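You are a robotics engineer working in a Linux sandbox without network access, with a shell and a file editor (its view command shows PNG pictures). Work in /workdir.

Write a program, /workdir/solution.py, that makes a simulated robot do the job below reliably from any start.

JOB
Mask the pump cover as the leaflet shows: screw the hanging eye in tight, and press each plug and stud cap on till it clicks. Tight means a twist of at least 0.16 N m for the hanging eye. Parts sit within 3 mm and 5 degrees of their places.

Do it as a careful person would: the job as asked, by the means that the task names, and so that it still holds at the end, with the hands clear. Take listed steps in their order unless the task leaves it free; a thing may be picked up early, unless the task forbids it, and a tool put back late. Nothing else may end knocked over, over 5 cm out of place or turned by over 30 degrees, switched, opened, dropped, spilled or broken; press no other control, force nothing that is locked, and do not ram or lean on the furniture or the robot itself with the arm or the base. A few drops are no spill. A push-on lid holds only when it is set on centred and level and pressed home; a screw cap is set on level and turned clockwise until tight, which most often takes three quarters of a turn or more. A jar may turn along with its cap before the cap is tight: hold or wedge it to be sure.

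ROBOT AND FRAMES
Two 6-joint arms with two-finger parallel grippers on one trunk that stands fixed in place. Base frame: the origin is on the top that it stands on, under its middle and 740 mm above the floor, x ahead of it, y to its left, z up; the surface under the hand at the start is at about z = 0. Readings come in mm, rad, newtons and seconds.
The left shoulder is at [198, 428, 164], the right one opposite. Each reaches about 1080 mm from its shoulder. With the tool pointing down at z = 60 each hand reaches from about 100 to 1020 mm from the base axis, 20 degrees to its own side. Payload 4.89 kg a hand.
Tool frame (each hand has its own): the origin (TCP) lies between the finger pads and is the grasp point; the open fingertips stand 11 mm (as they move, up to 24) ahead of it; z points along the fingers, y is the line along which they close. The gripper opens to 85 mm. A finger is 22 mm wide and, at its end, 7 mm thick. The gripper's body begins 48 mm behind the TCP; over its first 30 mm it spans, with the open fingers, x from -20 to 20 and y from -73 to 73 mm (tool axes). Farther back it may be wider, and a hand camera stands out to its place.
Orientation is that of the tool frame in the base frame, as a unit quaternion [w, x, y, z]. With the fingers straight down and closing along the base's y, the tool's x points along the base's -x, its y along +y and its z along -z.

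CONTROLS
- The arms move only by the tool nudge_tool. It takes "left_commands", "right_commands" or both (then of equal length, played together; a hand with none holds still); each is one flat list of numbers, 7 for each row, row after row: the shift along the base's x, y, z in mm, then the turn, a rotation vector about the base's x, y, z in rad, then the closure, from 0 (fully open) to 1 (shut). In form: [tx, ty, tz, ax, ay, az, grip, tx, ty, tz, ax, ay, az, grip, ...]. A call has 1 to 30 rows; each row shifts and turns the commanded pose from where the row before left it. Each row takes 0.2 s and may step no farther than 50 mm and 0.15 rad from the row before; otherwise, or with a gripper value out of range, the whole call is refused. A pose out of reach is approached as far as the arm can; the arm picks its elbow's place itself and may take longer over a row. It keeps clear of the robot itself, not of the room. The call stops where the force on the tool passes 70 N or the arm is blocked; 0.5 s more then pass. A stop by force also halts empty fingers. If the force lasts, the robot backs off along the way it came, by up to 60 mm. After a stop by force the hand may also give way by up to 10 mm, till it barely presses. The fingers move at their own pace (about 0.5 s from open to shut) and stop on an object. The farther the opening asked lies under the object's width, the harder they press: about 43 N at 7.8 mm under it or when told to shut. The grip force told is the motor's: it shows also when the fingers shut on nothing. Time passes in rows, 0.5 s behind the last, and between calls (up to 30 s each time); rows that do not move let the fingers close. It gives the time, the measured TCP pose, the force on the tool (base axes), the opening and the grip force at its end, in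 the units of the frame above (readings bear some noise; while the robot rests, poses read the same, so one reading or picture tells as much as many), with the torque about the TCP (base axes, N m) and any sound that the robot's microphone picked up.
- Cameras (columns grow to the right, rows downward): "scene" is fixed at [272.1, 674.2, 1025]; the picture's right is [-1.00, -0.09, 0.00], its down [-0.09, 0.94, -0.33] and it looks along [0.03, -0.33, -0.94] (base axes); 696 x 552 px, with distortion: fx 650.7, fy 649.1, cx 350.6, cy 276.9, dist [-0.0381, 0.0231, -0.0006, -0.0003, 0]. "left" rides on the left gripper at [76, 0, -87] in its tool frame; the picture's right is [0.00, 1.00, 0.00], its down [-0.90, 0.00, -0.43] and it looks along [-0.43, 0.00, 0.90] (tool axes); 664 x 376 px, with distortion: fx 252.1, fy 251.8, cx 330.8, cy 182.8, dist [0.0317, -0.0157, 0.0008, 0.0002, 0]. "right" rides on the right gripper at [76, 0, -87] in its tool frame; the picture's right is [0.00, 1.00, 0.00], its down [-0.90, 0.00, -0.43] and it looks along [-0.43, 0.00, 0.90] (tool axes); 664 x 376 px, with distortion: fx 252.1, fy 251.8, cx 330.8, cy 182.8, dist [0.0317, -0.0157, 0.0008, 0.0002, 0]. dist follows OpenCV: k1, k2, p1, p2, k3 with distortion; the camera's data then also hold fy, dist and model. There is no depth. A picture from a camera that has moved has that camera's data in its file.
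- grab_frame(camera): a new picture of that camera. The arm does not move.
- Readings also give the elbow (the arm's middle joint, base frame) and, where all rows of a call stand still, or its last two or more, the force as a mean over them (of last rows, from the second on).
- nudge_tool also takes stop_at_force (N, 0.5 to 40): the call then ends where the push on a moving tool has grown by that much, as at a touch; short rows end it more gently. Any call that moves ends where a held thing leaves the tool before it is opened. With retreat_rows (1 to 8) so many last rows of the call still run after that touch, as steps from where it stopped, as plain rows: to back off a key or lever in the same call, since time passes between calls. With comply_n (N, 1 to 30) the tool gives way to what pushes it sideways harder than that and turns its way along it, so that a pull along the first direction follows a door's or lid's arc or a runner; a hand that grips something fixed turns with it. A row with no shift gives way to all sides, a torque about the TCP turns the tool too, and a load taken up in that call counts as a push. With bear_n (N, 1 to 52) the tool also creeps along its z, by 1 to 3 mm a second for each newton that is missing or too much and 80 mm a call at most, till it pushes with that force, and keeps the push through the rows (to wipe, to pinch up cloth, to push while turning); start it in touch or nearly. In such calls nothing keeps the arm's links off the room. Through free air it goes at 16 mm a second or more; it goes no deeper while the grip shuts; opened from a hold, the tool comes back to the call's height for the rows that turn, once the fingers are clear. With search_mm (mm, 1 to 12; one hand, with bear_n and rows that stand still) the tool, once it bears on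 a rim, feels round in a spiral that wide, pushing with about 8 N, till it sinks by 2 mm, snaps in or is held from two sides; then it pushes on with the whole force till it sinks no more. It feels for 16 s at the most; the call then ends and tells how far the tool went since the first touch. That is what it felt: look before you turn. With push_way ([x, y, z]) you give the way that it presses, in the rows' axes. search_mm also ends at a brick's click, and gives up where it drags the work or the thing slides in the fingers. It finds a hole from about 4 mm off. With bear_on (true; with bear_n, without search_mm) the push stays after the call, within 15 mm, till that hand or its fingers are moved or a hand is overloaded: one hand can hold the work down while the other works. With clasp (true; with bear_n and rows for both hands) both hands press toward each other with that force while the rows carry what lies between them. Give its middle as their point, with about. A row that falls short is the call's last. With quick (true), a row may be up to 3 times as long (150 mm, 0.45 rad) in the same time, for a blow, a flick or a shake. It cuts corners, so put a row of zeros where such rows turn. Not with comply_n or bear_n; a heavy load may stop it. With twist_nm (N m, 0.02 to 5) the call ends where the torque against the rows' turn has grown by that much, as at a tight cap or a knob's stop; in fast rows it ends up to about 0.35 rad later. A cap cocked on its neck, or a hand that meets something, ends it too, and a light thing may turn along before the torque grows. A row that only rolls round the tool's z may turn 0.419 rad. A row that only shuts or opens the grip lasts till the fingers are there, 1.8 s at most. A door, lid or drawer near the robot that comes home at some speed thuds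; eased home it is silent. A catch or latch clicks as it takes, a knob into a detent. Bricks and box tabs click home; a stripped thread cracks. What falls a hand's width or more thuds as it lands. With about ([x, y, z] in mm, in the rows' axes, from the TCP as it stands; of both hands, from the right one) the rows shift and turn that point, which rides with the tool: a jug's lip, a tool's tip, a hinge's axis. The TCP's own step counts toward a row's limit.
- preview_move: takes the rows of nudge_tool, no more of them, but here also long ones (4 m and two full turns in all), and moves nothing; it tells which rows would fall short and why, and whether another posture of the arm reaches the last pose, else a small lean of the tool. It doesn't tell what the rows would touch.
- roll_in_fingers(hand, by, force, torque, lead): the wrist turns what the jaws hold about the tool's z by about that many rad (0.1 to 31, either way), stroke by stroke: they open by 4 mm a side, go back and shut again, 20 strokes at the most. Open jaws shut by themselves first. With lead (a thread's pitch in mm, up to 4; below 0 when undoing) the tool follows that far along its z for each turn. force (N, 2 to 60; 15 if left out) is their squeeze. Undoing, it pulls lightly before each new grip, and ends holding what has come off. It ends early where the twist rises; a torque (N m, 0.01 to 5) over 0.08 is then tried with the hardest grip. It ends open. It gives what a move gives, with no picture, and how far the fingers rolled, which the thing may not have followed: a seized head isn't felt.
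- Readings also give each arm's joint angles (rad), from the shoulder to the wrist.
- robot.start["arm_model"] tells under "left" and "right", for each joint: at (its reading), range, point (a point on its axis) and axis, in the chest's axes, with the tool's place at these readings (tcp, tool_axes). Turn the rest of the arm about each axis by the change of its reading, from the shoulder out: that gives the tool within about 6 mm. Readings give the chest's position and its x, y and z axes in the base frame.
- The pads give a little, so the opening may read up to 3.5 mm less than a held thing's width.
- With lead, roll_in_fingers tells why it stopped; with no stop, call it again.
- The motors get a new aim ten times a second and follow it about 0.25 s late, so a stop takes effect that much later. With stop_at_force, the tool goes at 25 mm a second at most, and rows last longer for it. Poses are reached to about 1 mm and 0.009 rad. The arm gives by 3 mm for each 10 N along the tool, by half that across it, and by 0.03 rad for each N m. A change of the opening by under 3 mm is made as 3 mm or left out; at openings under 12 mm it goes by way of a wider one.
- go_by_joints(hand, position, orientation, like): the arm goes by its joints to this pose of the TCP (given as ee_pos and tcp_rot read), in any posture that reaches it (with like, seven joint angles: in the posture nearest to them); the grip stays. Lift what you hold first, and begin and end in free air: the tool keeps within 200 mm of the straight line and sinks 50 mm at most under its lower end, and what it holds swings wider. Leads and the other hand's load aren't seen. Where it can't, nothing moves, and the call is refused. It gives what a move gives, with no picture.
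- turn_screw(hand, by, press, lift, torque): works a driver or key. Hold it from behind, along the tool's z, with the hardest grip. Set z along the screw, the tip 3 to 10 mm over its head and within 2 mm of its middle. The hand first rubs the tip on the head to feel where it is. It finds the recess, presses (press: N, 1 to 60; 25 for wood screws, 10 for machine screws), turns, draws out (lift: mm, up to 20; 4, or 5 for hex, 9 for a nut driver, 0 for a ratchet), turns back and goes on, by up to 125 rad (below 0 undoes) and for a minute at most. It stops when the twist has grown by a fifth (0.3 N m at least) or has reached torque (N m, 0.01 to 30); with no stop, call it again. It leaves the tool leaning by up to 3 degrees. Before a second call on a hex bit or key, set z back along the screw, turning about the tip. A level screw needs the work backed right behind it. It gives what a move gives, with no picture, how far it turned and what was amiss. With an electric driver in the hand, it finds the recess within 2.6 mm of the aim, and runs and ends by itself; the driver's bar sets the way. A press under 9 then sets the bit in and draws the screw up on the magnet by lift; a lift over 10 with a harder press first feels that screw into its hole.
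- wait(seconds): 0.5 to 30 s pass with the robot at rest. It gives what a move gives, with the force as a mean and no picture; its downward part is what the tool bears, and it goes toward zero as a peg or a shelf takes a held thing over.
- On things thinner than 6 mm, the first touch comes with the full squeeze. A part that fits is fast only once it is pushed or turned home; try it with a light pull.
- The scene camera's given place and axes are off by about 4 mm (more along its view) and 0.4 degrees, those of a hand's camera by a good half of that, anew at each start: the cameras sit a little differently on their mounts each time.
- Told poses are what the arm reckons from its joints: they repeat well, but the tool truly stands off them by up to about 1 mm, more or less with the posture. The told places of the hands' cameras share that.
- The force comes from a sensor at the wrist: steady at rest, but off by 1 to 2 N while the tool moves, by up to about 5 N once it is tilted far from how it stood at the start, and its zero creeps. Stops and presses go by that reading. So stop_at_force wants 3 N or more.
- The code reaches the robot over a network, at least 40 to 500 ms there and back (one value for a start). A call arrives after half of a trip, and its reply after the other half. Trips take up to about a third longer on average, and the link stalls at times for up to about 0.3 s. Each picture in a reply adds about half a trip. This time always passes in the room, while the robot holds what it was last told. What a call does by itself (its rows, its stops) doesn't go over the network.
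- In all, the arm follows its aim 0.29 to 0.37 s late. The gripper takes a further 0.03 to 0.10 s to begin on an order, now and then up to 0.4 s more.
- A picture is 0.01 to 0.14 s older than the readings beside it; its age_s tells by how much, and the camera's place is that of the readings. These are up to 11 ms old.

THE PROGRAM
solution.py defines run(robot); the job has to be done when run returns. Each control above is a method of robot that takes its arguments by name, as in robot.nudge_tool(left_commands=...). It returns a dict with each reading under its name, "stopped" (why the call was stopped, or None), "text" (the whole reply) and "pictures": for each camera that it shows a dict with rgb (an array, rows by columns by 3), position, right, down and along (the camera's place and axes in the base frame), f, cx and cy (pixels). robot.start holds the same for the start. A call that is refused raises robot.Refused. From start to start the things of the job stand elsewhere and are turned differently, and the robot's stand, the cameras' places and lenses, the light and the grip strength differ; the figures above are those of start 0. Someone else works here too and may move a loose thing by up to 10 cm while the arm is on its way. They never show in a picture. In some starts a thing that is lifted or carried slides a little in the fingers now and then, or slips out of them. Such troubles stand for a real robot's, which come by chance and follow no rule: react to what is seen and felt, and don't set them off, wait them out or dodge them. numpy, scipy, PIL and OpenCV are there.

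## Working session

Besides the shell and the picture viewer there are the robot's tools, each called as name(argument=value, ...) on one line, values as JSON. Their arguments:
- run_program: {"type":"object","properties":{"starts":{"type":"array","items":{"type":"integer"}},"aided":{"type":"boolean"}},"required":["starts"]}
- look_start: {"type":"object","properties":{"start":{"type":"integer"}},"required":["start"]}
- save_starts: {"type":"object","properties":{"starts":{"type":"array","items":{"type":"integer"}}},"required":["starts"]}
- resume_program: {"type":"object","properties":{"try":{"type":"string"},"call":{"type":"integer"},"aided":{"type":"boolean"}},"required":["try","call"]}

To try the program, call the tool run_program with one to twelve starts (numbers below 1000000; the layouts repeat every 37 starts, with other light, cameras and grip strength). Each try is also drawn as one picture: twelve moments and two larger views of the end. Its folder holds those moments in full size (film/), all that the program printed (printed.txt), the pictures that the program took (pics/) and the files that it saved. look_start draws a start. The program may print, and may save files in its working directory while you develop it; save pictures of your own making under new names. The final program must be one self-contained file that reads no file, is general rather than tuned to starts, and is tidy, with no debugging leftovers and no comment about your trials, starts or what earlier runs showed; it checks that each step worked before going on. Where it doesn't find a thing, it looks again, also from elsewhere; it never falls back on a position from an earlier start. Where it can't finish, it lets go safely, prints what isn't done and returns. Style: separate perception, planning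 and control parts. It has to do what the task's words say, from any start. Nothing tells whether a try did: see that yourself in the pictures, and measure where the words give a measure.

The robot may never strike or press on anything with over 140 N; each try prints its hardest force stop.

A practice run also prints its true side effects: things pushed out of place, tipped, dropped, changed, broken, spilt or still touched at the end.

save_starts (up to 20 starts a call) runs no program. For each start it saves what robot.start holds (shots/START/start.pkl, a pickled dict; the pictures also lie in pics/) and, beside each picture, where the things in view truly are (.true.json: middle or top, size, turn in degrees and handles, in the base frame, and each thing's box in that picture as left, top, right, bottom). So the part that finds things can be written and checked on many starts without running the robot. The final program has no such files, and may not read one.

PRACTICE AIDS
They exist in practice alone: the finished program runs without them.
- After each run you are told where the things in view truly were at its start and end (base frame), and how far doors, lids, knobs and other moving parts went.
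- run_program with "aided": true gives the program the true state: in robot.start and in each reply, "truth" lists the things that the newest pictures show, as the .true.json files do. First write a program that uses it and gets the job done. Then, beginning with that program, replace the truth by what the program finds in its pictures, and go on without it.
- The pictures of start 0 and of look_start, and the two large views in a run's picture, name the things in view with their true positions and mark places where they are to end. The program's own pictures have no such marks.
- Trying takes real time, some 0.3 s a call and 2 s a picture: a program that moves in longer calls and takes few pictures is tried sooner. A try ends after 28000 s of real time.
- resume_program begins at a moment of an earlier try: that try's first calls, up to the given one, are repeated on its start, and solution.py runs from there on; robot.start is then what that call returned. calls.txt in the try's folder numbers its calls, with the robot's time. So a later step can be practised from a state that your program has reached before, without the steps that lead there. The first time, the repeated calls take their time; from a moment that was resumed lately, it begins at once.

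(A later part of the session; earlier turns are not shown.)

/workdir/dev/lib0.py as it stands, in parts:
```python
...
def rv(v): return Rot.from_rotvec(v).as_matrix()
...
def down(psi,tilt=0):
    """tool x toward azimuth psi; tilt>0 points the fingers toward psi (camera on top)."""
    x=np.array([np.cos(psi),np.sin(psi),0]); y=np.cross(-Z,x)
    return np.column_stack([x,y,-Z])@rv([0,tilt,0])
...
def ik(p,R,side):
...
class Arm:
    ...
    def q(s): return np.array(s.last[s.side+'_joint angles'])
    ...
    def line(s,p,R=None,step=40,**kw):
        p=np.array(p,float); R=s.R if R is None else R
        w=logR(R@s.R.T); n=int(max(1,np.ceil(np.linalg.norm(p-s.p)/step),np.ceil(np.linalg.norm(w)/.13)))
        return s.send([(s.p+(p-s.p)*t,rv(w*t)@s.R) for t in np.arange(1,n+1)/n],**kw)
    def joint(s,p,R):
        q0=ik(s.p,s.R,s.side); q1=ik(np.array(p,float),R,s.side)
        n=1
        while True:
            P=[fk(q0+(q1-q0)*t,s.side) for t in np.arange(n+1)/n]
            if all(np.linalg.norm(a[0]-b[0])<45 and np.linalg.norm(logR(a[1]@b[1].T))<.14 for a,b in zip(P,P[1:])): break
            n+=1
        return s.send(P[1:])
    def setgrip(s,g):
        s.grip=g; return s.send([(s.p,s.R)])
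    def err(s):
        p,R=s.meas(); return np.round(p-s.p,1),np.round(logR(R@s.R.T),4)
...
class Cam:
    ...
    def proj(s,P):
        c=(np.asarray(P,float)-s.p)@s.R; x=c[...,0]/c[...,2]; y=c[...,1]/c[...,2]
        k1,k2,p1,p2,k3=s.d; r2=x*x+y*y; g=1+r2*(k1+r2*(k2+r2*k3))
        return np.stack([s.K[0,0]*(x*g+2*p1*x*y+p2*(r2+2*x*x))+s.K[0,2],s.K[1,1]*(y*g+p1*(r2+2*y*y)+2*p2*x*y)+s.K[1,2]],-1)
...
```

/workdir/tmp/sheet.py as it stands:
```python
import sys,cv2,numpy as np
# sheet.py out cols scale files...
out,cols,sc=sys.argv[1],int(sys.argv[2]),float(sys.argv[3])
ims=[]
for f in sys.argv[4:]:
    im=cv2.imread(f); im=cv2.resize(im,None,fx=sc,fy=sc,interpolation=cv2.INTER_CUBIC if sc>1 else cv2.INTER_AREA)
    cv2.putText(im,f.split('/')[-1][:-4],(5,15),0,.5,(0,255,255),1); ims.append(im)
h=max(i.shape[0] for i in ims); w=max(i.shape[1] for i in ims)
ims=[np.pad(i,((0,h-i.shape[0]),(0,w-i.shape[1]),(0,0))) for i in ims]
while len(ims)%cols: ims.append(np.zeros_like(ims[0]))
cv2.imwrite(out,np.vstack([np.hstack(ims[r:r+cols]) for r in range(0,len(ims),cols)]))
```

View /workdir/tmp/a.png

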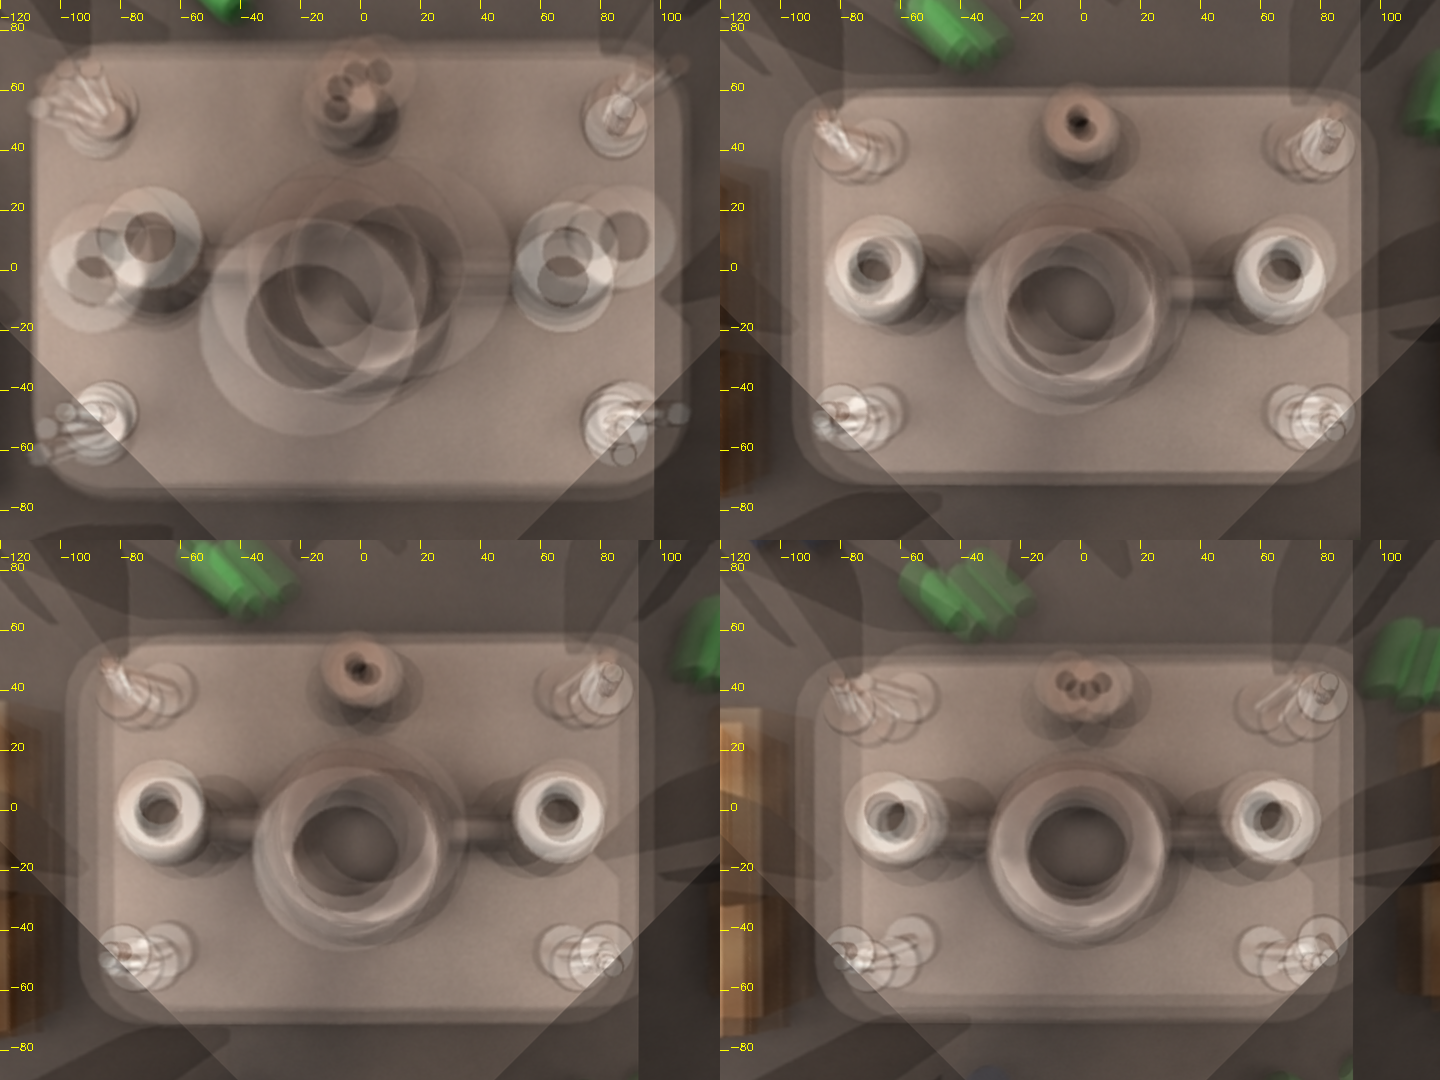

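```bash
cd /workdir; cat > tmp/t3.py <<'E'
import sys,copy; sys.path.insert(0,'/workdir/dev')
from lib0 import *
from scipy.optimize import least_squares
from scipy.ndimage import map_coordinates, gaussian_filter
P=pickle.load(open(sys.argv[1],'rb')); side=sys.argv[2]
C=[Cam(r['pictures'][side]) for p,R,r in P]
G=[gaussian_filter(np.log(c.rgb.astype(float).mean(2)+10),.6) for c in C]
init=dict(x=float(sys.argv[3]),y=float(sys.argv[4]),yaw=float(sys.argv[5]),z0=0,tx=0,ty=0,tz=0,ax=0,ay=0,az=0,f=0,by=-12,bi=16,bo=28,sx=66,sy=0,sz=40,si=7.5,so=15,ey=50,ez=35,ei=3.3,eo=11.5,dx=85,dy=50,dz=14,dr=10,pz=12,px=110,py=75,pr=20)
names=list(init); v=np.array([init[n] for n in names],float)
def model(v):
    d=dict(zip(names,v)); circ=[(0,d['by'],50,d['bi']),(0,d['by'],50,d['bo']),(0,d['ey'],d['ez'],d['ei']),(0,d['ey'],d['ez'],d['eo'])]
    for s in(-1,1):
        circ+=[(s*d['sx'],d['sy'],d['sz'],d['si']),(s*d['sx'],d['sy'],d['sz'],d['so'])]
        for t in(-1,1): circ.append((s*d['dx'],t*d['dy'],d['dz'],d['dr']))
    a=np.arange(40)*2*np.pi/40; n=np.c_[np.cos(a),np.sin(a),0*a]
    X=np.vstack([np.array(c[:3])+c[3]*n for c in circ]); N=np.tile(n,(len(circ),1))
    t=np.linspace(-1,1,20)
    for s in(-1,1):
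        X=np.vstack([X,np.c_[t*85,0*t+s*d['py'],0*t+d['pz']],np.c_[0*t+s*d['px'],t*50,0*t+d['pz']]])
        N=np.vstack([N,np.tile([0,s,0],(20,1)),np.tile([s,0,0],(20,1))])
    R=rv([0,0,np.radians(d['yaw'])])
    return X@R.T+[d['x'],d['y'],d['z0']],N@R.T
def cams(v):
    d=dict(zip(names,v)); o=[]
    for c in C:
        k=copy.copy(c); k.p=c.p+c.R@[d['tx'],d['ty'],d['tz']]; k.R=c.R@rv(np.radians([d['ax'],d['ay'],d['az']])); k.K=c.K.copy(); k.K[0,0]*=1+d['f']/100; k.K[1,1]*=1+d['f']/100; o.append(k)
    return o
for it,rad in enumerate([5,4,3,3,2,2,2,1.5,1.5]):
    X,N=model(v); obs=[]
    for c,g in zip(cams(v),G):
        u=c.proj(X); t=c.proj(X+.1*np.cross(Z,N))-u; n=np.c_[t[:,1],-t[:,0]]; n/=np.linalg.norm(n,axis=1)[:,None]
        s=np.arange(-rad-.5,rad+.51,.25); q=u[:,None]+s[None,:,None]*n[:,None]
        val=map_coordinates(np.exp(g),[q[...,1],q[...,0]],order=3,mode='nearest'); gr=np.abs(val[:,4:]-val[:,:-4]); k=gr.argmax(1)
        ok=(gr.max(1)>5)&(k>0)&(k<gr.shape[1]-1)&(u[:,0]>3)&(u[:,0]<660)&(u[:,1]>3)&(u[:,1]<372)&(val.min(1)>38)
        obs.append((ok,n,u+s[2:-2][k][:,None]*n))
    def res(v):
        X,_=model(v)
        return np.concatenate([((c.proj(X)-e)*n).sum(1)[ok] for c,(ok,n,e) in zip(cams(v),obs)]+[(v-[init[n] for n in names])*(.05 if it>1 else np.r_[[.05]*10,[10]*(len(v)-10)])])
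    r=least_squares(res,v,loss='soft_l1',f_scale=.3); v=r.x
    print(np.median(abs(r.fun)))
print({n:round(float(x),2) for n,x in zip(names,v)})
X,_=model(v); ims=[]
for c in cams(v)[1:5]:
    im=cv2.resize(c.rgb[...,::-1],None,fx=3,fy=3,interpolation=cv2.INTER_CUBIC)
    for u in c.proj(X): cv2.circle(im,tuple(np.round((u*3+1)*8).astype(int)),8,(0,255,255),-1,cv2.LINE_AA,3)
    ims.append(im[:800,500:1500])
cv2.imwrite('tmp/a.png',np.hstack(ims[:2]))
E
python3 tmp/t3.py runs/004_start12/pics.pkl left 283 212 -135
```

```text
0.2563420711112563
0.16550139445390163
0.1898241385830127
0.23925814841190968
0.2217553791493643
0.23466756905567093
0.24060758295017065
0.2388585002443379
0.24343483296295151
{'x': 281.93, 'y': 210.92, 'yaw': -116.78, 'z0': 34.06, 'tx': -24.5, 'ty': 16.39, 'tz': -30.31, 'ax': 0.01, 'ay': 8.08, 'az': -16.3, 'f': 0.49, 'by': -11.8, 'bi': 16.78, 'bo': 28.84, 'sx': 67.57, 'sy': 0.1, 'sz': 37.73, 'si': 7.33, 'so': 14.57, 'ey': 51.81, 'ez': 29.41, 'ei': 4.17, 'eo': 11.32, 'dx': 85.35, 'dy': 50.59, 'dz': 14.98, 'dr': 10.04, 'pz': 11.19, 'px': 108.58, 'py': 73.78, 'pr': 20.0}
```

View /workdir/tmp/a.png

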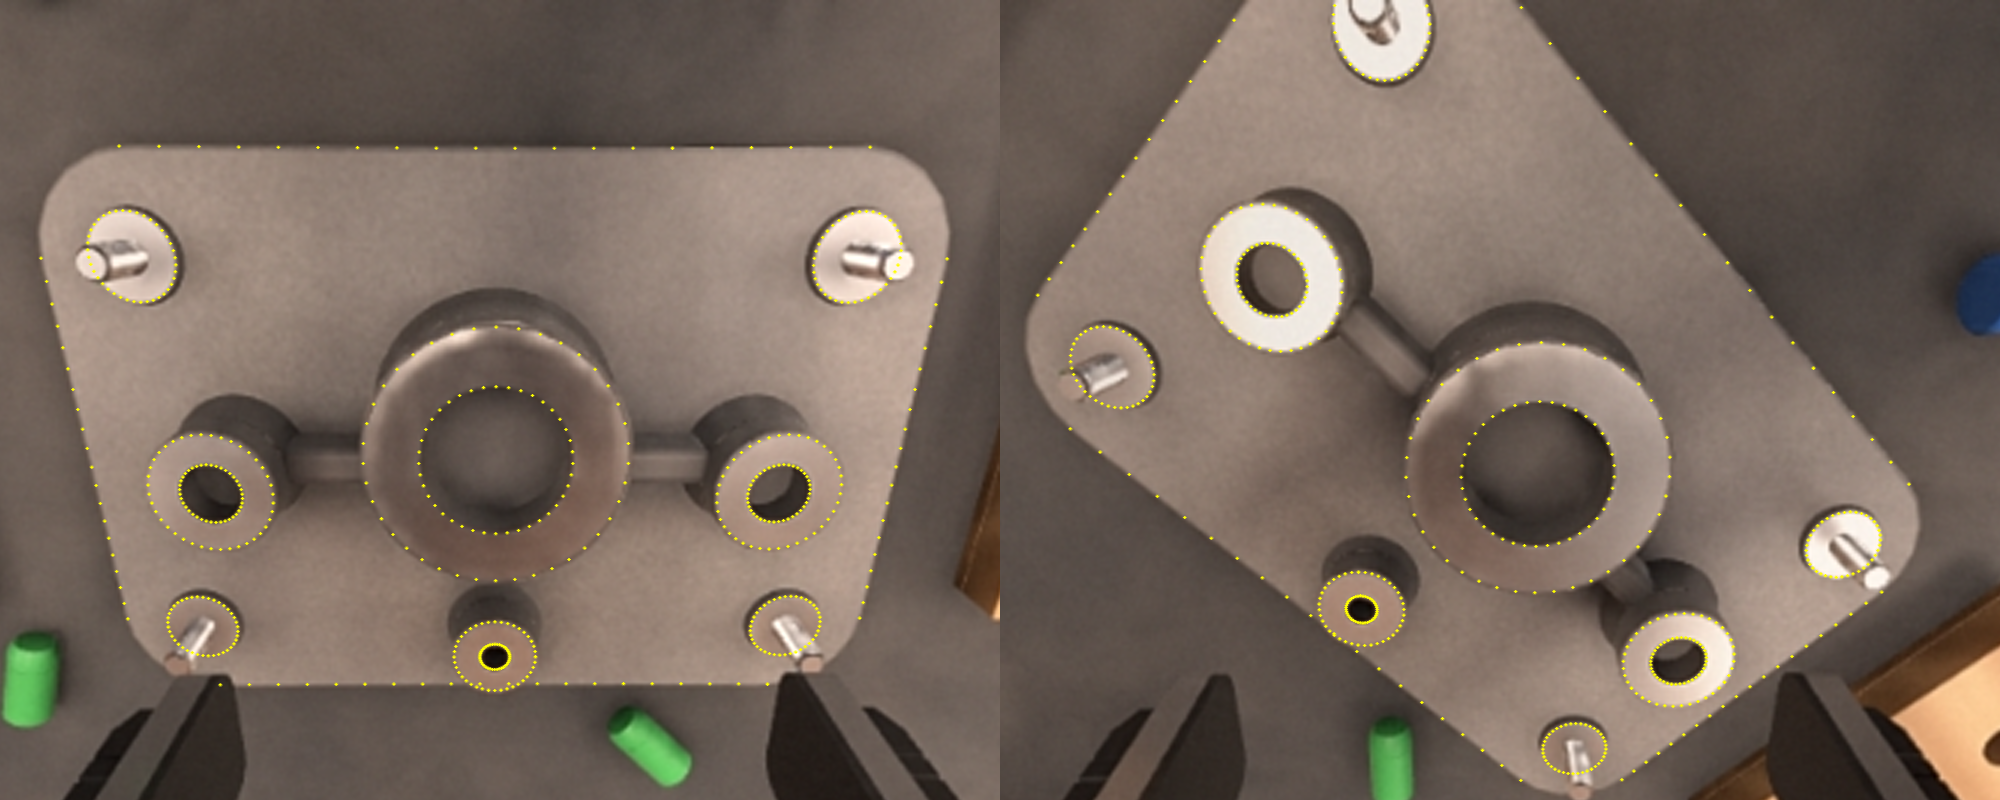

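```bash
cd /workdir; cat > solution.py <<'E'
import sys; sys.path.insert(0,'/workdir/dev')
from lib0 import *
def run(robot):
    L=Arm(robot,'left'); Rr=Arm(robot,'right')
    pics=[]
    def shot(a,cam=None):
        r=robot.grab_frame(camera=cam or a.side); pics.append((a.p.copy(),a.R.copy(),r)); print(len(pics),a.err(),a.F)
    Rr.line(Rr.p+[0,-200,120])
    c=np.array([283,212,0.])
    for psi,t,h in [(135,0,200),(135,0,120),(135,25,120),(225,30,110),(225,-25,130),(225,0,110),(45,0,110),(45,-25,110),(135,20,110)]:
        R=down(np.radians(psi),np.radians(t)); p=c+[0,0,h]-R[:,2]*[1,1,0]*60
        print(ik(p,R,'left'))
        L.joint(p,R); shot(L)
    pickle.dump(pics,open('pics.pkl','wb')); pics.clear()
    L.joint([400,400,330],down(np.radians(225),0))
    Rr.joint([400,100,330],down(np.radians(180),0))
    L.joint([400,300,400],down(np.radians(-90),np.radians(100)))
    for psi,g in [(180,0),(180,.83),(135,.83),(90,.83),(90,0),(90,.5),(90,1),(270,1)]:
        Rr.grip=g
        Rr.joint([400,100,330],down(np.radians(psi),0)); r=Rr.setgrip(g); print(g,Rr.w); shot(Rr,'left')
    pickle.dump(pics,open('pics2.pkl','wb')); pics.clear()
E
python3 -c "
import sys; sys.path.insert(0,'dev')
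from lib0 import *
print(ik(np.array([400,300,400]),down(np.radians(-90),np.radians(100)),'left'))
print(ik(np.array([400,400,330]),down(np.radians(225),0),'left'))
for psi in (180,90,270): print(ik(np.array([400,100,330]),down(np.radians(psi)),'right'))
"
```

```text
[-0.717 -0.019  0.     1.94   0.088  0.734 -0.197]
[-0.346 -0.433  0.     1.947  1.514  1.571  0.44 ]
[0.774 0.273 0.    1.301 1.574 1.571 0.774]
[0.774 0.273 0.    1.301 1.574 1.571 2.345]
[ 0.774  0.273  0.     1.301  1.574  1.571 -0.796]
```

run_program(starts=[12])

```text
start 12: the program ran to its end; ended at 67 s after 46 calls; force stops 0; side effects: none; picture: runs/005_start12/film.png
truly, at the start (base frame, mm): pump cover middle [283.0, 212.0, 25.0], turned -135.0 degrees; large plug middle [590.0, 333.0, 17.0], turned 2.0 degrees; small plug middle [242.0, 348.0, 7.0], turned 19.0 degrees; small plug middle [467.0, 196.0, 7.0], turned -172.0 degrees; stud cap middle [232.0, 57.0, 7.0], turned 117.0 degrees; stud cap middle [390.0, 177.0, 7.0], turned 179.0 degrees; stud cap middle [164.0, -60.0, 7.0], turned -66.0 degrees; hanging eye middle [408.0, 411.0, 36.0], turned -47.0 degrees; leaflet middle [534.0, 19.0, 133.0], turned -122.0 degrees; plug block middle [416.0, 371.0, 11.0], turned -135.0 degrees; peg board middle [124.0, 67.0, 11.0], turned -135.0 degrees
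truly, at the end (base frame, mm): pump cover middle [283.0, 212.0, 25.0], turned -135.0 degrees; large plug middle [590.0, 333.0, 17.0], turned 2.0 degrees; small plug middle [242.0, 348.0, 7.0], turned 19.0 degrees; small plug middle [467.0, 196.0, 7.0], turned -172.0 degrees; stud cap middle [232.0, 57.0, 7.0], turned 117.0 degrees; stud cap middle [125.0, 218.0, 7.0], turned 3.0 degrees; stud cap middle [390.0, 177.0, 7.0], turned 179.0 degrees; stud cap middle [164.0, -60.0, 7.0], turned -66.0 degrees; hanging eye middle [408.0, 411.0, 36.0], turned -47.0 degrees; leaflet middle [534.0, 19.0, 133.0], turned -122.0 degrees; plug block middle [416.0, 371.0, 11.0], turned -135.0 degrees; peg board middle [124.0, 67.0, 11.0], turned -135.0 degrees
[ 0.296 -0.508  0.     2.319  1.811  1.571 -0.49 ]
1 (array([0.3, 0.5, 0.1]), array([ 0.005, -0.004, -0.001])) [0.3 0.2 0.6]
[ 0.296 -0.405  0.     2.489  2.084  1.571 -0.49 ]
2 (array([ 0. , -0.6,  0.5]), array([ 0.001,  0.002, -0.001])) [0.  0.  0.1]
[ 0.446 -0.028  0.     2.161  1.719  1.712 -0.31 ]
3 (array([ 0.2, -0.4,  0.1]), array([-0.002, -0.001,  0.001])) [ 0.7  0.9 -0.6]
[-0.101 -0.238  0.     2.394  1.735  1.249  0.615]
4 (array([0.2, 0.4, 0.4]), array([ 0.002, -0.002,  0.003])) [-0.2 -1.7  0.9]
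[ 0.729 -0.297  0.     2.475  2.204  2.006  1.509]
5 (array([-0.3, -0.2,  0.3]), array([ 0.001, -0.002,  0.001])) [-0.5  1.7 -0.8]
[ 0.296 -0.385  0.     2.509  2.123  1.571  1.081]
6 (array([ 0.2, -0.1,  0.6]), array([ 0.001, -0.002,  0.003])) [-0.3  0.   0.3]
[ 0.296 -0.385  0.     2.509  2.123  1.571 -2.061]
7 (array([-0. , -0.2,  0.4]), array([-0.003, -0.003,  0.001])) [-0.5  0.6  0.1]
[-0.053 -0.284  0.     2.419  1.802  1.284 -2.457]
8 (array([ 0.5, -0.5,  0.8]), array([-0.003, -0.005,  0.   ])) [-0.2 -1.2  0.4]
[ 0.425 -0.082  0.     2.242  1.832  1.692 -0.34 ]
9 (array([0.4, 0.1, 0.5]), array([-0.003, -0.005,  0.002])) [ 0.6  0.9 -1. ]
0 85.3
1 (array([-0.1,  0.5,  0.4]), array([-0., -0.,  0.])) [ 0.1 -0.2  0.3]
0.83 14.5
2 (array([0. , 0.5, 0.4]), array([-0., -0.,  0.])) [ 0.2 -0.1  0.4]
0.83 14.5
3 (array([0. , 0.5, 0.4]), array([-0.   , -0.   ,  0.001])) [ 0.  -0.1  0.4]
0.83 14.5
4 (array([0. , 0.4, 0.2]), array([-0.   ,  0.003,  0.   ])) [-0.1  0.   0.3]
0 85.3
5 (array([0. , 0.4, 0.2]), array([-0.   ,  0.003,  0.   ])) [0.  0.1 0.3]
0.5 42.9
6 (array([0. , 0.4, 0.1]), array([-0.   ,  0.003,  0.   ])) [-0.1  0.1  0.2]
1 0.0
7 (array([0. , 0.4, 0.1]), array([-0.   ,  0.003,  0.   ])) [ 0.4 -0.4  0.4]
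1 0.0
8 (array([ 0. ,  0.5, -0.6]), array([0.001, 0.001, 0.   ])) [ 0.1 -0.2  0.3]
```

```bash
cd /workdir; python3 tmp/t3.py runs/005_start12/pics.pkl left 283 212 -135; python3 - <<'E'
import sys; sys.path.insert(0,'/workdir/dev')
from lib0 import *
P=pickle.load(open('runs/005_start12/pics2.pkl','rb'))
ims=[]
for p,R,r in P:
    c=Cam(r['pictures']['left'])
    g=np.stack(np.meshgrid(np.arange(-230,230)/2,np.arange(-380,100)/2),-1)
    X=np.stack([400-g[...,0],100+0*g[...,0],330-g[...,1]],-1)
    uv=c.proj(X).astype(np.float32)
    im=cv2.remap(c.rgb[...,::-1],uv[...,0],uv[...,1],cv2.INTER_CUBIC)
    im=(255*(im/255.)**.55).astype(np.uint8)
    for x in range(-100,101,20): cv2.line(im,(230+2*x,470),(230+2*x,480),(0,255,255)); cv2.putText(im,str(x),(220+2*x,465),0,.33,(0,255,255))
    for y in range(-180,41,20): cv2.line(im,(0,380+2*y),(8,380+2*y),(0,255,255)); cv2.putText(im,str(y),(10,384+2*y),0,.33,(0,255,255))
    cv2.drawMarker(im,(230,380),(0,0,255),0,8)
    ims.append(im)
print(c.p)
cv2.imwrite('tmp/a.png',np.vstack([np.hstack(ims[:4]),np.hstack(ims[4:])]))
E
```

```text
0.3549349915295359
0.2646783444309809
0.25836602496288363
0.25254718156970923
0.251190660296004
0.250185589161661
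0.25042408916233116
0.252509657306047
0.25009747017633677
{'x': 281.8, 'y': 211.16, 'yaw': -134.06, 'z0': 0.53, 'tx': -4.99, 'ty': -1.13, 'tz': -0.37, 'ax': 0.08, 'ay': 0.6, 'az': -0.75, 'f': 0.35, 'by': -11.77, 'bi': 16.61, 'bo': 28.63, 'sx': 67.05, 'sy': 0.05, 'sz': 38.15, 'si': 7.26, 'so': 14.47, 'ey': 51.34, 'ez': 30.0, 'ei': 4.0, 'eo': 11.11, 'dx': 84.88, 'dy': 50.31, 'dz': 15.18, 'dr': 9.94, 'pz': 11.39, 'px': 108.0, 'py': 73.32, 'pr': 20.0}
[399.  398.  459.1]
```

View /workdir/tmp/a.png

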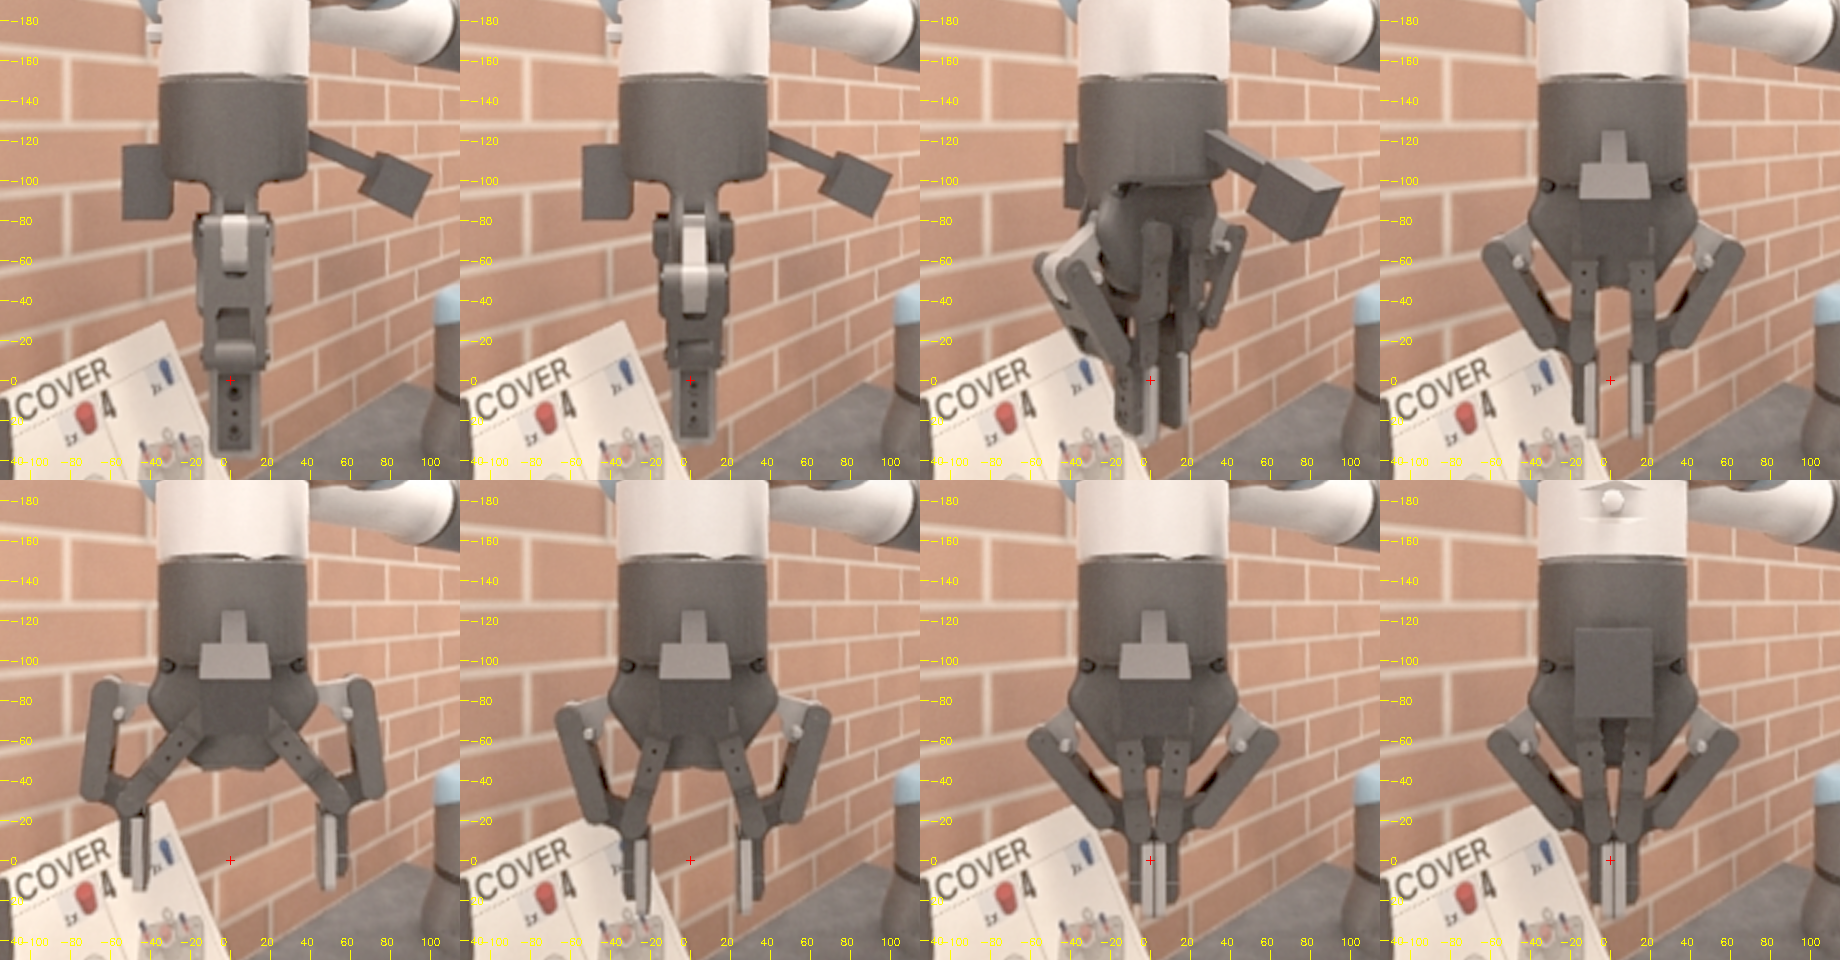

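```bash
cd /workdir
cat > solution.py <<'E'
import sys; sys.path.insert(0,'/workdir/dev')
from lib0 import *
def run(robot):
    L=Arm(robot,'left'); Rr=Arm(robot,'right')
    pics=[]
    def shot(a,cam=None):
        r=robot.grab_frame(camera=cam or a.side); pics.append((a.p.copy(),a.R.copy(),r)); print(len(pics),a.err(),a.F)
    Rr.line(Rr.p+[0,-200,120])
    for c in [(427,415,8),(456,269,17),(356,357,7),(288,367,7)]:
        c=np.array(c,float)
        for psi,t in [(135,0),(135,25),(225,25),(45,25)]:
            R=down(np.radians(psi),np.radians(t)); p=c-R[:,2]*52+R[:,0]*-10+[0,0,c[2]-7]
            print(ik(p,R,'left'))
            L.joint(p+[0,0,60],R); L.line(p); shot(L); L.line(p+[0,0,60])
    pickle.dump(pics,open('pics.pkl','wb')); pics.clear()
E
python3 -c "
import sys; sys.path.insert(0,'dev')
from lib0 import *
for c in [(427,415,8),(456,269,17),(356,357,7),(288,367,7)]:
        c=np.array(c,float)
        for psi,t in [(135,0),(135,25),(225,25),(45,25)]:
            R=down(np.radians(psi),np.radians(t)); p=c-R[:,2]*52+R[:,0]*-10+[0,0,c[2]-7]
            print(ik(p,R,'left'))
"
```

```text
[-0.334 -0.045  0.     2.432  2.387  1.571 -1.119]
[-0.076  0.196  0.     2.172  2.073  1.897 -0.812]
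[-0.48   0.178  0.     2.154  1.913  1.444  0.278]
[-0.131 -0.019  0.     2.707  3.042  1.831 -2.534]
[ 0.059  0.059  0.     2.262  2.321  1.571 -0.726]
[ 0.217  0.312  0.     1.926  1.864  1.8   -0.525]
[-0.16   0.2    0.     2.082  1.92   1.321  0.58 ]
[ 0.331  0.089  0.     2.428  2.719  1.96  -2.065]
[-0.218 -0.23   0.     2.585  2.354  1.571 -1.004]
[ 0.059  0.084  0.     2.302  2.05   1.855 -0.678]
[-0.429  0.004  0.     2.361  1.953  1.423  0.325]
[ 0.111 -0.165  0.     2.796  2.913  1.907 -2.294]
[-0.335 -0.533  0.     2.727  2.195  1.571 -1.12 ]
[ 0.041 -0.082  0.     2.47   2.057  1.861 -0.696]
[-0.553 -0.185  0.     2.52   1.909  1.473  0.212]
[ 0.095 -0.514  0.     2.93   2.705  1.903 -2.31 ]
```

run_program(starts=[1], aided=true)

```text
start 1: the program ran to its end; ended at 98 s after 65 calls; force stops 0; side effects: none; picture: runs/006_start1/film.png
truly, at the start (base frame, mm): pump cover middle [332.0, 190.0, 25.0], turned 129.0 degrees; large plug middle [456.0, 269.0, 17.0], turned 113.0 degrees; small plug middle [356.0, 357.0, 7.0], turned 5.0 degrees; small plug middle [206.0, 317.0, 7.0], turned -70.0 degrees; stud cap middle [126.0, 178.0, 7.0], turned 21.0 degrees; stud cap middle [217.0, 271.0, 7.0], turned -111.0 degrees; stud cap middle [120.0, 226.0, 7.0], turned -132.0 degrees; stud cap middle [288.0, 367.0, 7.0], turned -89.0 degrees; hanging eye middle [427.0, 415.0, 8.0], turned 96.0 degrees; leaflet middle [504.0, -2.0, 133.0], turned -136.0 degrees; peg board middle [159.0, 103.0, 11.0], turned -135.0 degrees
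truly, at the end (base frame, mm): pump cover middle [332.0, 190.0, 25.0], turned 129.0 degrees; large plug middle [456.0, 269.0, 17.0], turned 113.0 degrees; small plug middle [356.0, 357.0, 7.0], turned 5.0 degrees; small plug middle [206.0, 317.0, 7.0], turned -70.0 degrees; stud cap middle [126.0, 178.0, 7.0], turned 21.0 degrees; stud cap middle [217.0, 271.0, 7.0], turned -111.0 degrees; stud cap middle [120.0, 226.0, 7.0], turned -132.0 degrees; stud cap middle [288.0, 367.0, 7.0], turned -89.0 degrees; hanging eye middle [427.0, 415.0, 8.0], turned 96.0 degrees; peg board middle [159.0, 103.0, 11.0], turned -135.0 degrees; plug block middle [533.0, 388.0, 11.0], turned -145.0 degrees; leaflet middle [504.0, -2.0, 133.0], turned -136.0 degrees
[-0.334 -0.045  0.     2.432  2.387  1.571 -1.119]
1 (array([ 0.2, -0.2, -0.2]), array([ 0.001,  0.002, -0.003])) [-0.4  1.1  0.3]
[-0.076  0.196  0.     2.172  2.073  1.897 -0.812]
2 (array([-0. , -0.8, -0.2]), array([-0.001,  0.003, -0.   ])) [-1.   1.4  0.7]
[-0.48   0.178  0.     2.154  1.913  1.444  0.278]
3 (array([-0. , -0.1, -0.2]), array([-0.004, -0.002, -0.   ])) [-0.7  1.1 -0.2]
[-0.131 -0.019  0.     2.707  3.042  1.831 -2.534]
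4 (array([ 0.7, -0.3,  0.1]), array([ 0.003, -0.001,  0.002])) [ 0.2 -0.7  0.6]
[ 0.059  0.059  0.     2.262  2.321  1.571 -0.726]
5 (array([ 0.6,  0.3, -0.1]), array([-0.001, -0.002, -0.001])) [0.1 0.5 0.4]
[ 0.217  0.312  0.     1.926  1.864  1.8   -0.525]
6 (array([ 0.1, -0.4, -0.3]), array([ 0.003,  0.003, -0.003])) [-0.9  0.3  0.4]
[-0.16   0.2    0.     2.082  1.92   1.321  0.58 ]
7 (array([ 0.6,  0.3, -0.3]), array([-0.001,  0.002,  0.001])) [-0.5  0.5  0.8]
[ 0.331  0.089  0.     2.428  2.719  1.96  -2.065]
8 (array([0. , 0.6, 0.4]), array([ 0.002, -0.004,  0.001])) [ 0.9 -0.8  0.3]
[-0.218 -0.23   0.     2.585  2.354  1.571 -1.004]
9 (array([-0.3, -0. ,  0.7]), array([-0.004,  0.002, -0.001])) [-0.6  0.   0.2]
[ 0.059  0.084  0.     2.302  2.05   1.855 -0.678]
10 (array([-0.1, -0.4,  0.1]), array([0.002, 0.003, 0.001])) [-1.2  1.2  0.6]
[-0.429  0.004  0.     2.361  1.953  1.423  0.325]
11 (array([0.2, 0.4, 0.2]), array([-0.001,  0.002,  0.001])) [-0.9  1.   0.6]
[ 0.111 -0.165  0.     2.796  2.913  1.907 -2.294]
12 (array([0.5, 0. , 8.9]), array([0.001, 0.004, 0.002])) [ 0.  -0.1 -0.7]
[-0.335 -0.533  0.     2.727  2.195  1.571 -1.12 ]
13 (array([0.1, 0.2, 9.7]), array([ 0.003,  0.001, -0.001])) [-0.1  0.8  0.1]
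[ 0.041 -0.082  0.     2.47   2.057  1.861 -0.696]
14 (array([-0.5,  0.5,  9.8]), array([-0.001, -0.002, -0.003])) [-1.4  0.1  0.3]
[-0.553 -0.185  0.     2.52   1.909  1.473  0.212]
15 (array([-0.3,  0.3,  9.5]), array([-0.004,  0.003, -0.001])) [-0.4  1.2  0.2]
[ 0.095 -0.514  0.     2.93   2.705  1.903 -2.31 ]
16 (array([ 0. ,  0.6, 69.6]), array([-0.01 ,  0.003,  0.021])) [ 0.1  0.1 -1. ]
```

```bash
cd /workdir; python3 - <<'E'
import sys; sys.path.insert(0,'/workdir/dev')
from lib0 import *
P=pickle.load(open('runs/006_start1/pics.pkl','rb'))
cs=[(427,415,8),(456,269,17),(356,357,7),(288,367,7)]
ims=[]
for i,(p,R,r) in enumerate(P):
    c=Cam(r['pictures']['left']); u=c.proj(cs[i//4])
    im=cv2.getRectSubPix(c.rgb[...,::-1].copy(),(130,110),(float(u[0]),float(u[1])))
    ims.append(cv2.resize(im,None,fx=3,fy=3,interpolation=cv2.INTER_CUBIC))
cv2.imwrite('tmp/a.png',np.vstack([np.hstack(ims[k:k+4]) for k in range(0,16,4)]))
E
```

```text
(no output)
```

View /workdir/tmp/a.png

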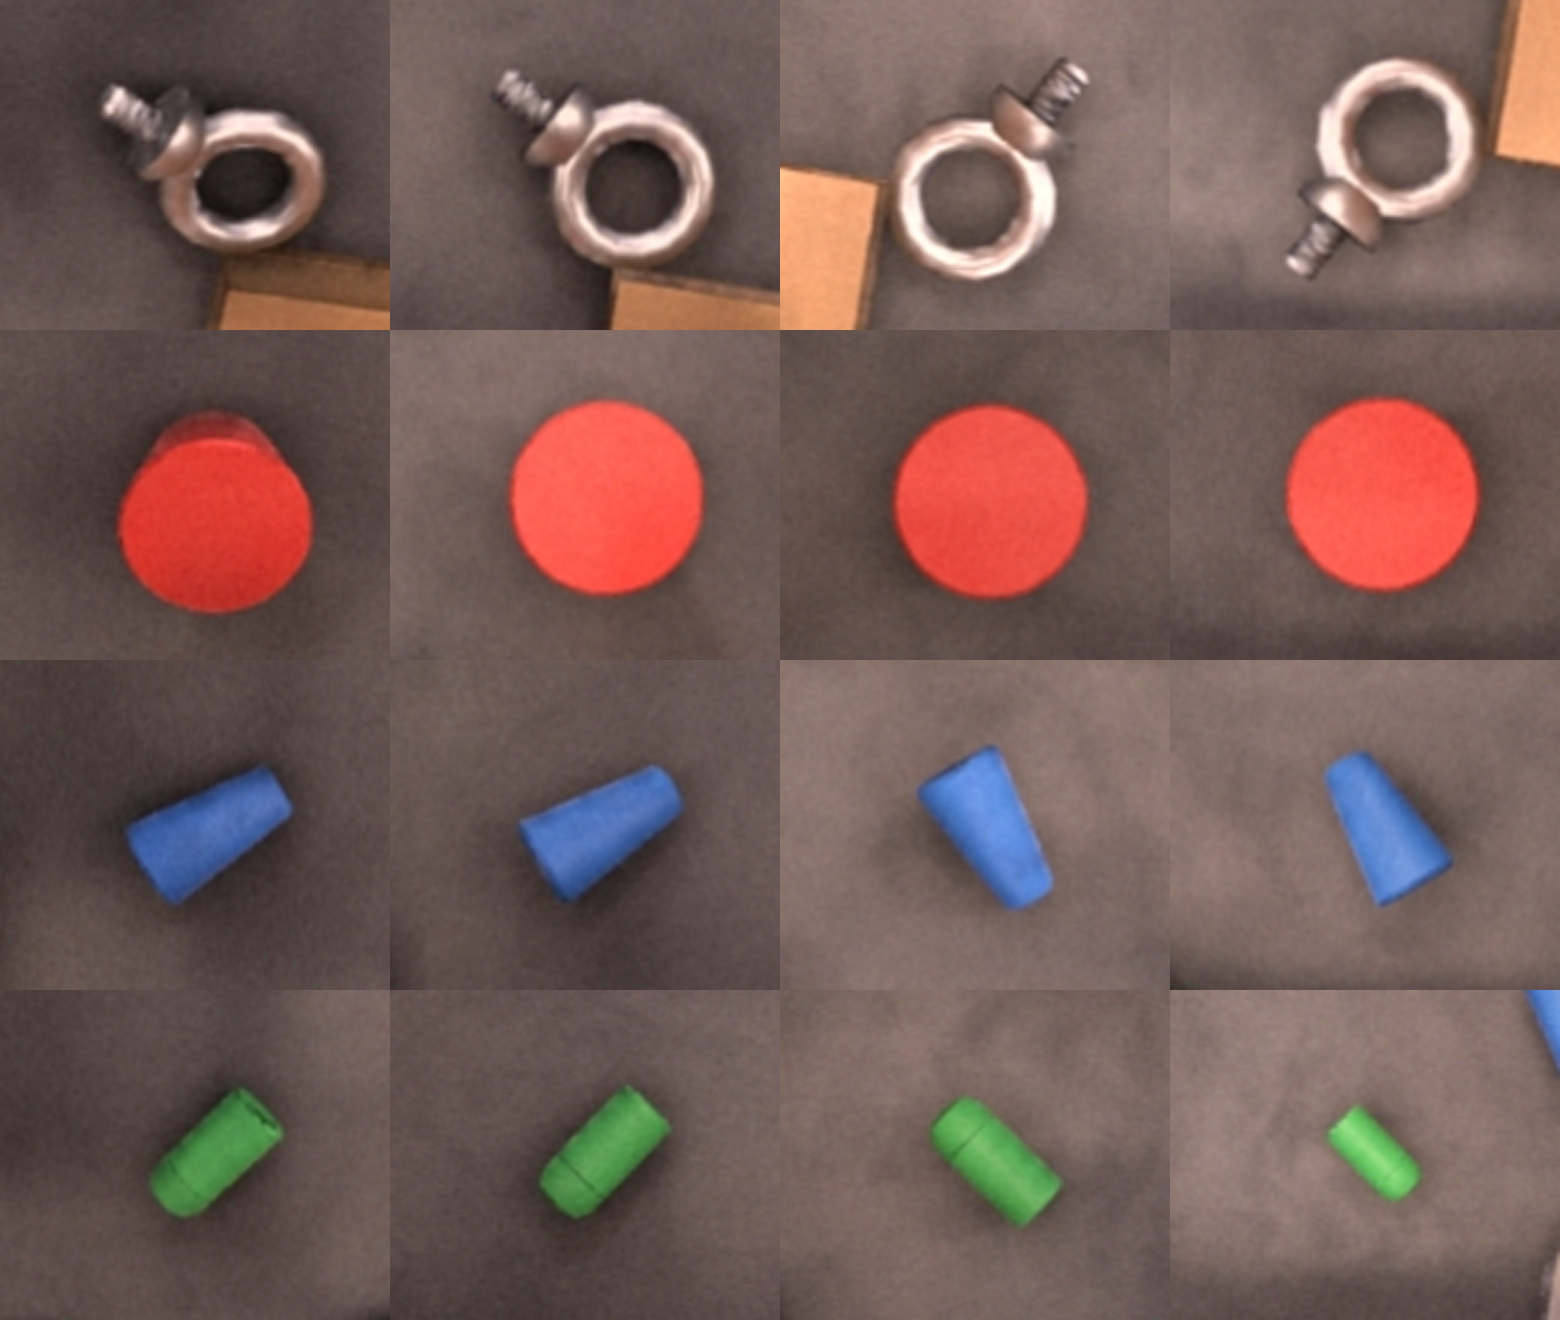

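```bash
cd /workdir; cat > tmp/t4.py <<'E'
import sys,copy; sys.path.insert(0,'/workdir/dev')
from lib0 import *
from scipy.optimize import least_squares
P=pickle.load(open('runs/006_start1/pics.pkl','rb'))
C=[Cam(r['pictures']['left']) for p,R,r in P]
def chroma(rgb,k):
    f=cv2.GaussianBlur(rgb.astype(np.float32),(0,0),.5); o=[i for i in range(3) if i!=k]
    return f[...,k]-(f[...,o[0]]+f[...,o[1]])/2
def contour(c,k,X):
    u=c.proj(X).round().astype(int); ch=chroma(c.rgb,k)[u[1]-55:u[1]+55,u[0]-55:u[0]+55]
    bg=np.median(ch); ch=cv2.resize(ch-bg,None,fx=4,fy=4,interpolation=cv2.INTER_CUBIC)
    top=cv2.dilate(ch,np.ones((17,17)))
    m=(ch>.5*top)&(ch>12)
    cs,_=cv2.findContours(m.astype(np.uint8),cv2.RETR_EXTERNAL,cv2.CHAIN_APPROX_NONE); q=max(cs,key=len)[::4,0]
    return (q+.5)/4-.5+u-55
A=np.arange(64)*2*np.pi/64; D=np.c_[np.cos(A),np.sin(A)]
def basis(a):
    e=np.cross(a,[.3,.2,.9] if abs(a[2])<.8 else [1,0,0]); e/=np.linalg.norm(e); return e,np.cross(a,e)
def dist(c,pts,X,a,prof):
    e,f=basis(a); ring=D[:,:1]*e+D[:,1:]*f
    u=c.proj(np.vstack([X+a*h+r*ring for h,r in prof])).astype(np.float32)
    H=cv2.convexHull(u,returnPoints=False)[:,0]; u=c.proj(np.vstack([X+a*h+r*ring for h,r in prof]))[H]
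    t=np.roll(u,-1,0)-u; n=np.c_[t[:,1],-t[:,0]]; n/=np.linalg.norm(n,axis=1)[:,None]+1e-9
    return (pts@n.T-(u*n).sum(1)).max(1)
def ax(az,el): return np.array([np.cos(az)*np.cos(el),np.sin(az)*np.cos(el),np.sin(el)])
def cams(v):
    o=[]
    for c in C:
        k=copy.copy(c); k.p=c.p+c.R@v[:3]; k.R=c.R@rv(np.radians(v[3:6])); o.append(k)
    return o
X0=[(456,269,16.5),(356,357,7),(288,367,7)]
pts={i:contour(C[i],[0,2,1][i//4-1],X0[i//4-1]) for i in range(4,16)}
best=None
for az1 in (0,1.57,3.14,4.7):
  for az2 in (0,1.57,3.14,4.7):
    def res(v):
        cs=cams(v); r=[v[:3]/2.5*3,v[3:6]/.25*3]
        for i in range(4,8): r.append(dist(cs[i],pts[i],v[6:9],Z,[(-16.5,v[9]),(16.5,v[10])]))
        for i in range(8,12): r.append(dist(cs[i],pts[i],v[11:14],ax(*v[14:16]),[(-v[16]/2,v[17]),(v[16]/2,v[18])]))
        for i in range(12,16): r.append(dist(cs[i],pts[i],v[19:22],ax(*v[22:24]),[(-v[24]/2,v[25]),(v[24]/2-v[26],v[25]),(v[24]/2,v[27])]))
        r.append([(v[8]-16.5)*10,(v[13]-7.2)*10,(v[21]-7)*10])
        return np.concatenate(r)
    v=np.r_[np.zeros(6),X0[0],14.5,19,X0[1],az1,.14,31,5.1,9.5,X0[2],az2,0,29,7,3,4.5]
    if az1!=az2: continue
    r=least_squares(res,v,loss='soft_l1',f_scale=.3,max_nfev=30); v=r.x
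    print(round(r.cost),np.median(abs(r.fun)),'\n cam',v[:6],'\n big',v[6:11],'\n small',v[11:14],np.degrees(v[14:16]),v[16:19],'\n cap',v[19:22],np.degrees(v[22:24]),v[24:])
E
python3 tmp/t4.py
```

```text
44 0.15909027678583243 
 cam [-2.404 -0.514 -0.743  0.029 -0.358 -0.005] 
 big [456.688 269.466  16.146  14.002  18.823] 
 small [356.407 357.791   7.18 ] [75.938 -6.512] [30.392  9.482  5.428] 
 cap [287.876 368.336   7.079] [91.429  5.504] [27.916  6.742  0.824  4.256]
44 0.15856687819933768 
 cam [-2.419 -0.511 -1.056  0.029 -0.354 -0.005] 
 big [456.689 269.466  16.159  14.048  18.862] 
 small [356.408 357.793   7.181] [75.918 -6.513] [30.461  9.499  5.438] 
 cap [287.876 368.374   7.067] [91.45   5.441] [28.049  6.755  0.967  3.726]
37 0.14987184625238115 
 cam [-2.771 -0.598 -2.517 -0.009 -0.228 -0.005] 
 big [456.691 269.466  16.223  14.247  19.041] 
 small [356.415 357.796   7.183] [255.939   6.474] [30.743  5.488  9.591] 
 cap [287.895 367.651   7.213] [270.861   0.49 ] [28.462  6.835  3.267  4.854]
37 0.15120930416071587 
 cam [-2.774 -0.597 -2.478 -0.009 -0.227 -0.005] 
 big [456.691 269.465  16.223  14.241  19.036] 
 small [356.414 357.794   7.184] [255.924   6.474] [30.739  5.489  9.586] 
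 cap [287.896 367.65    7.216] [270.861   0.492] [28.455  6.833  3.267  4.853]
```

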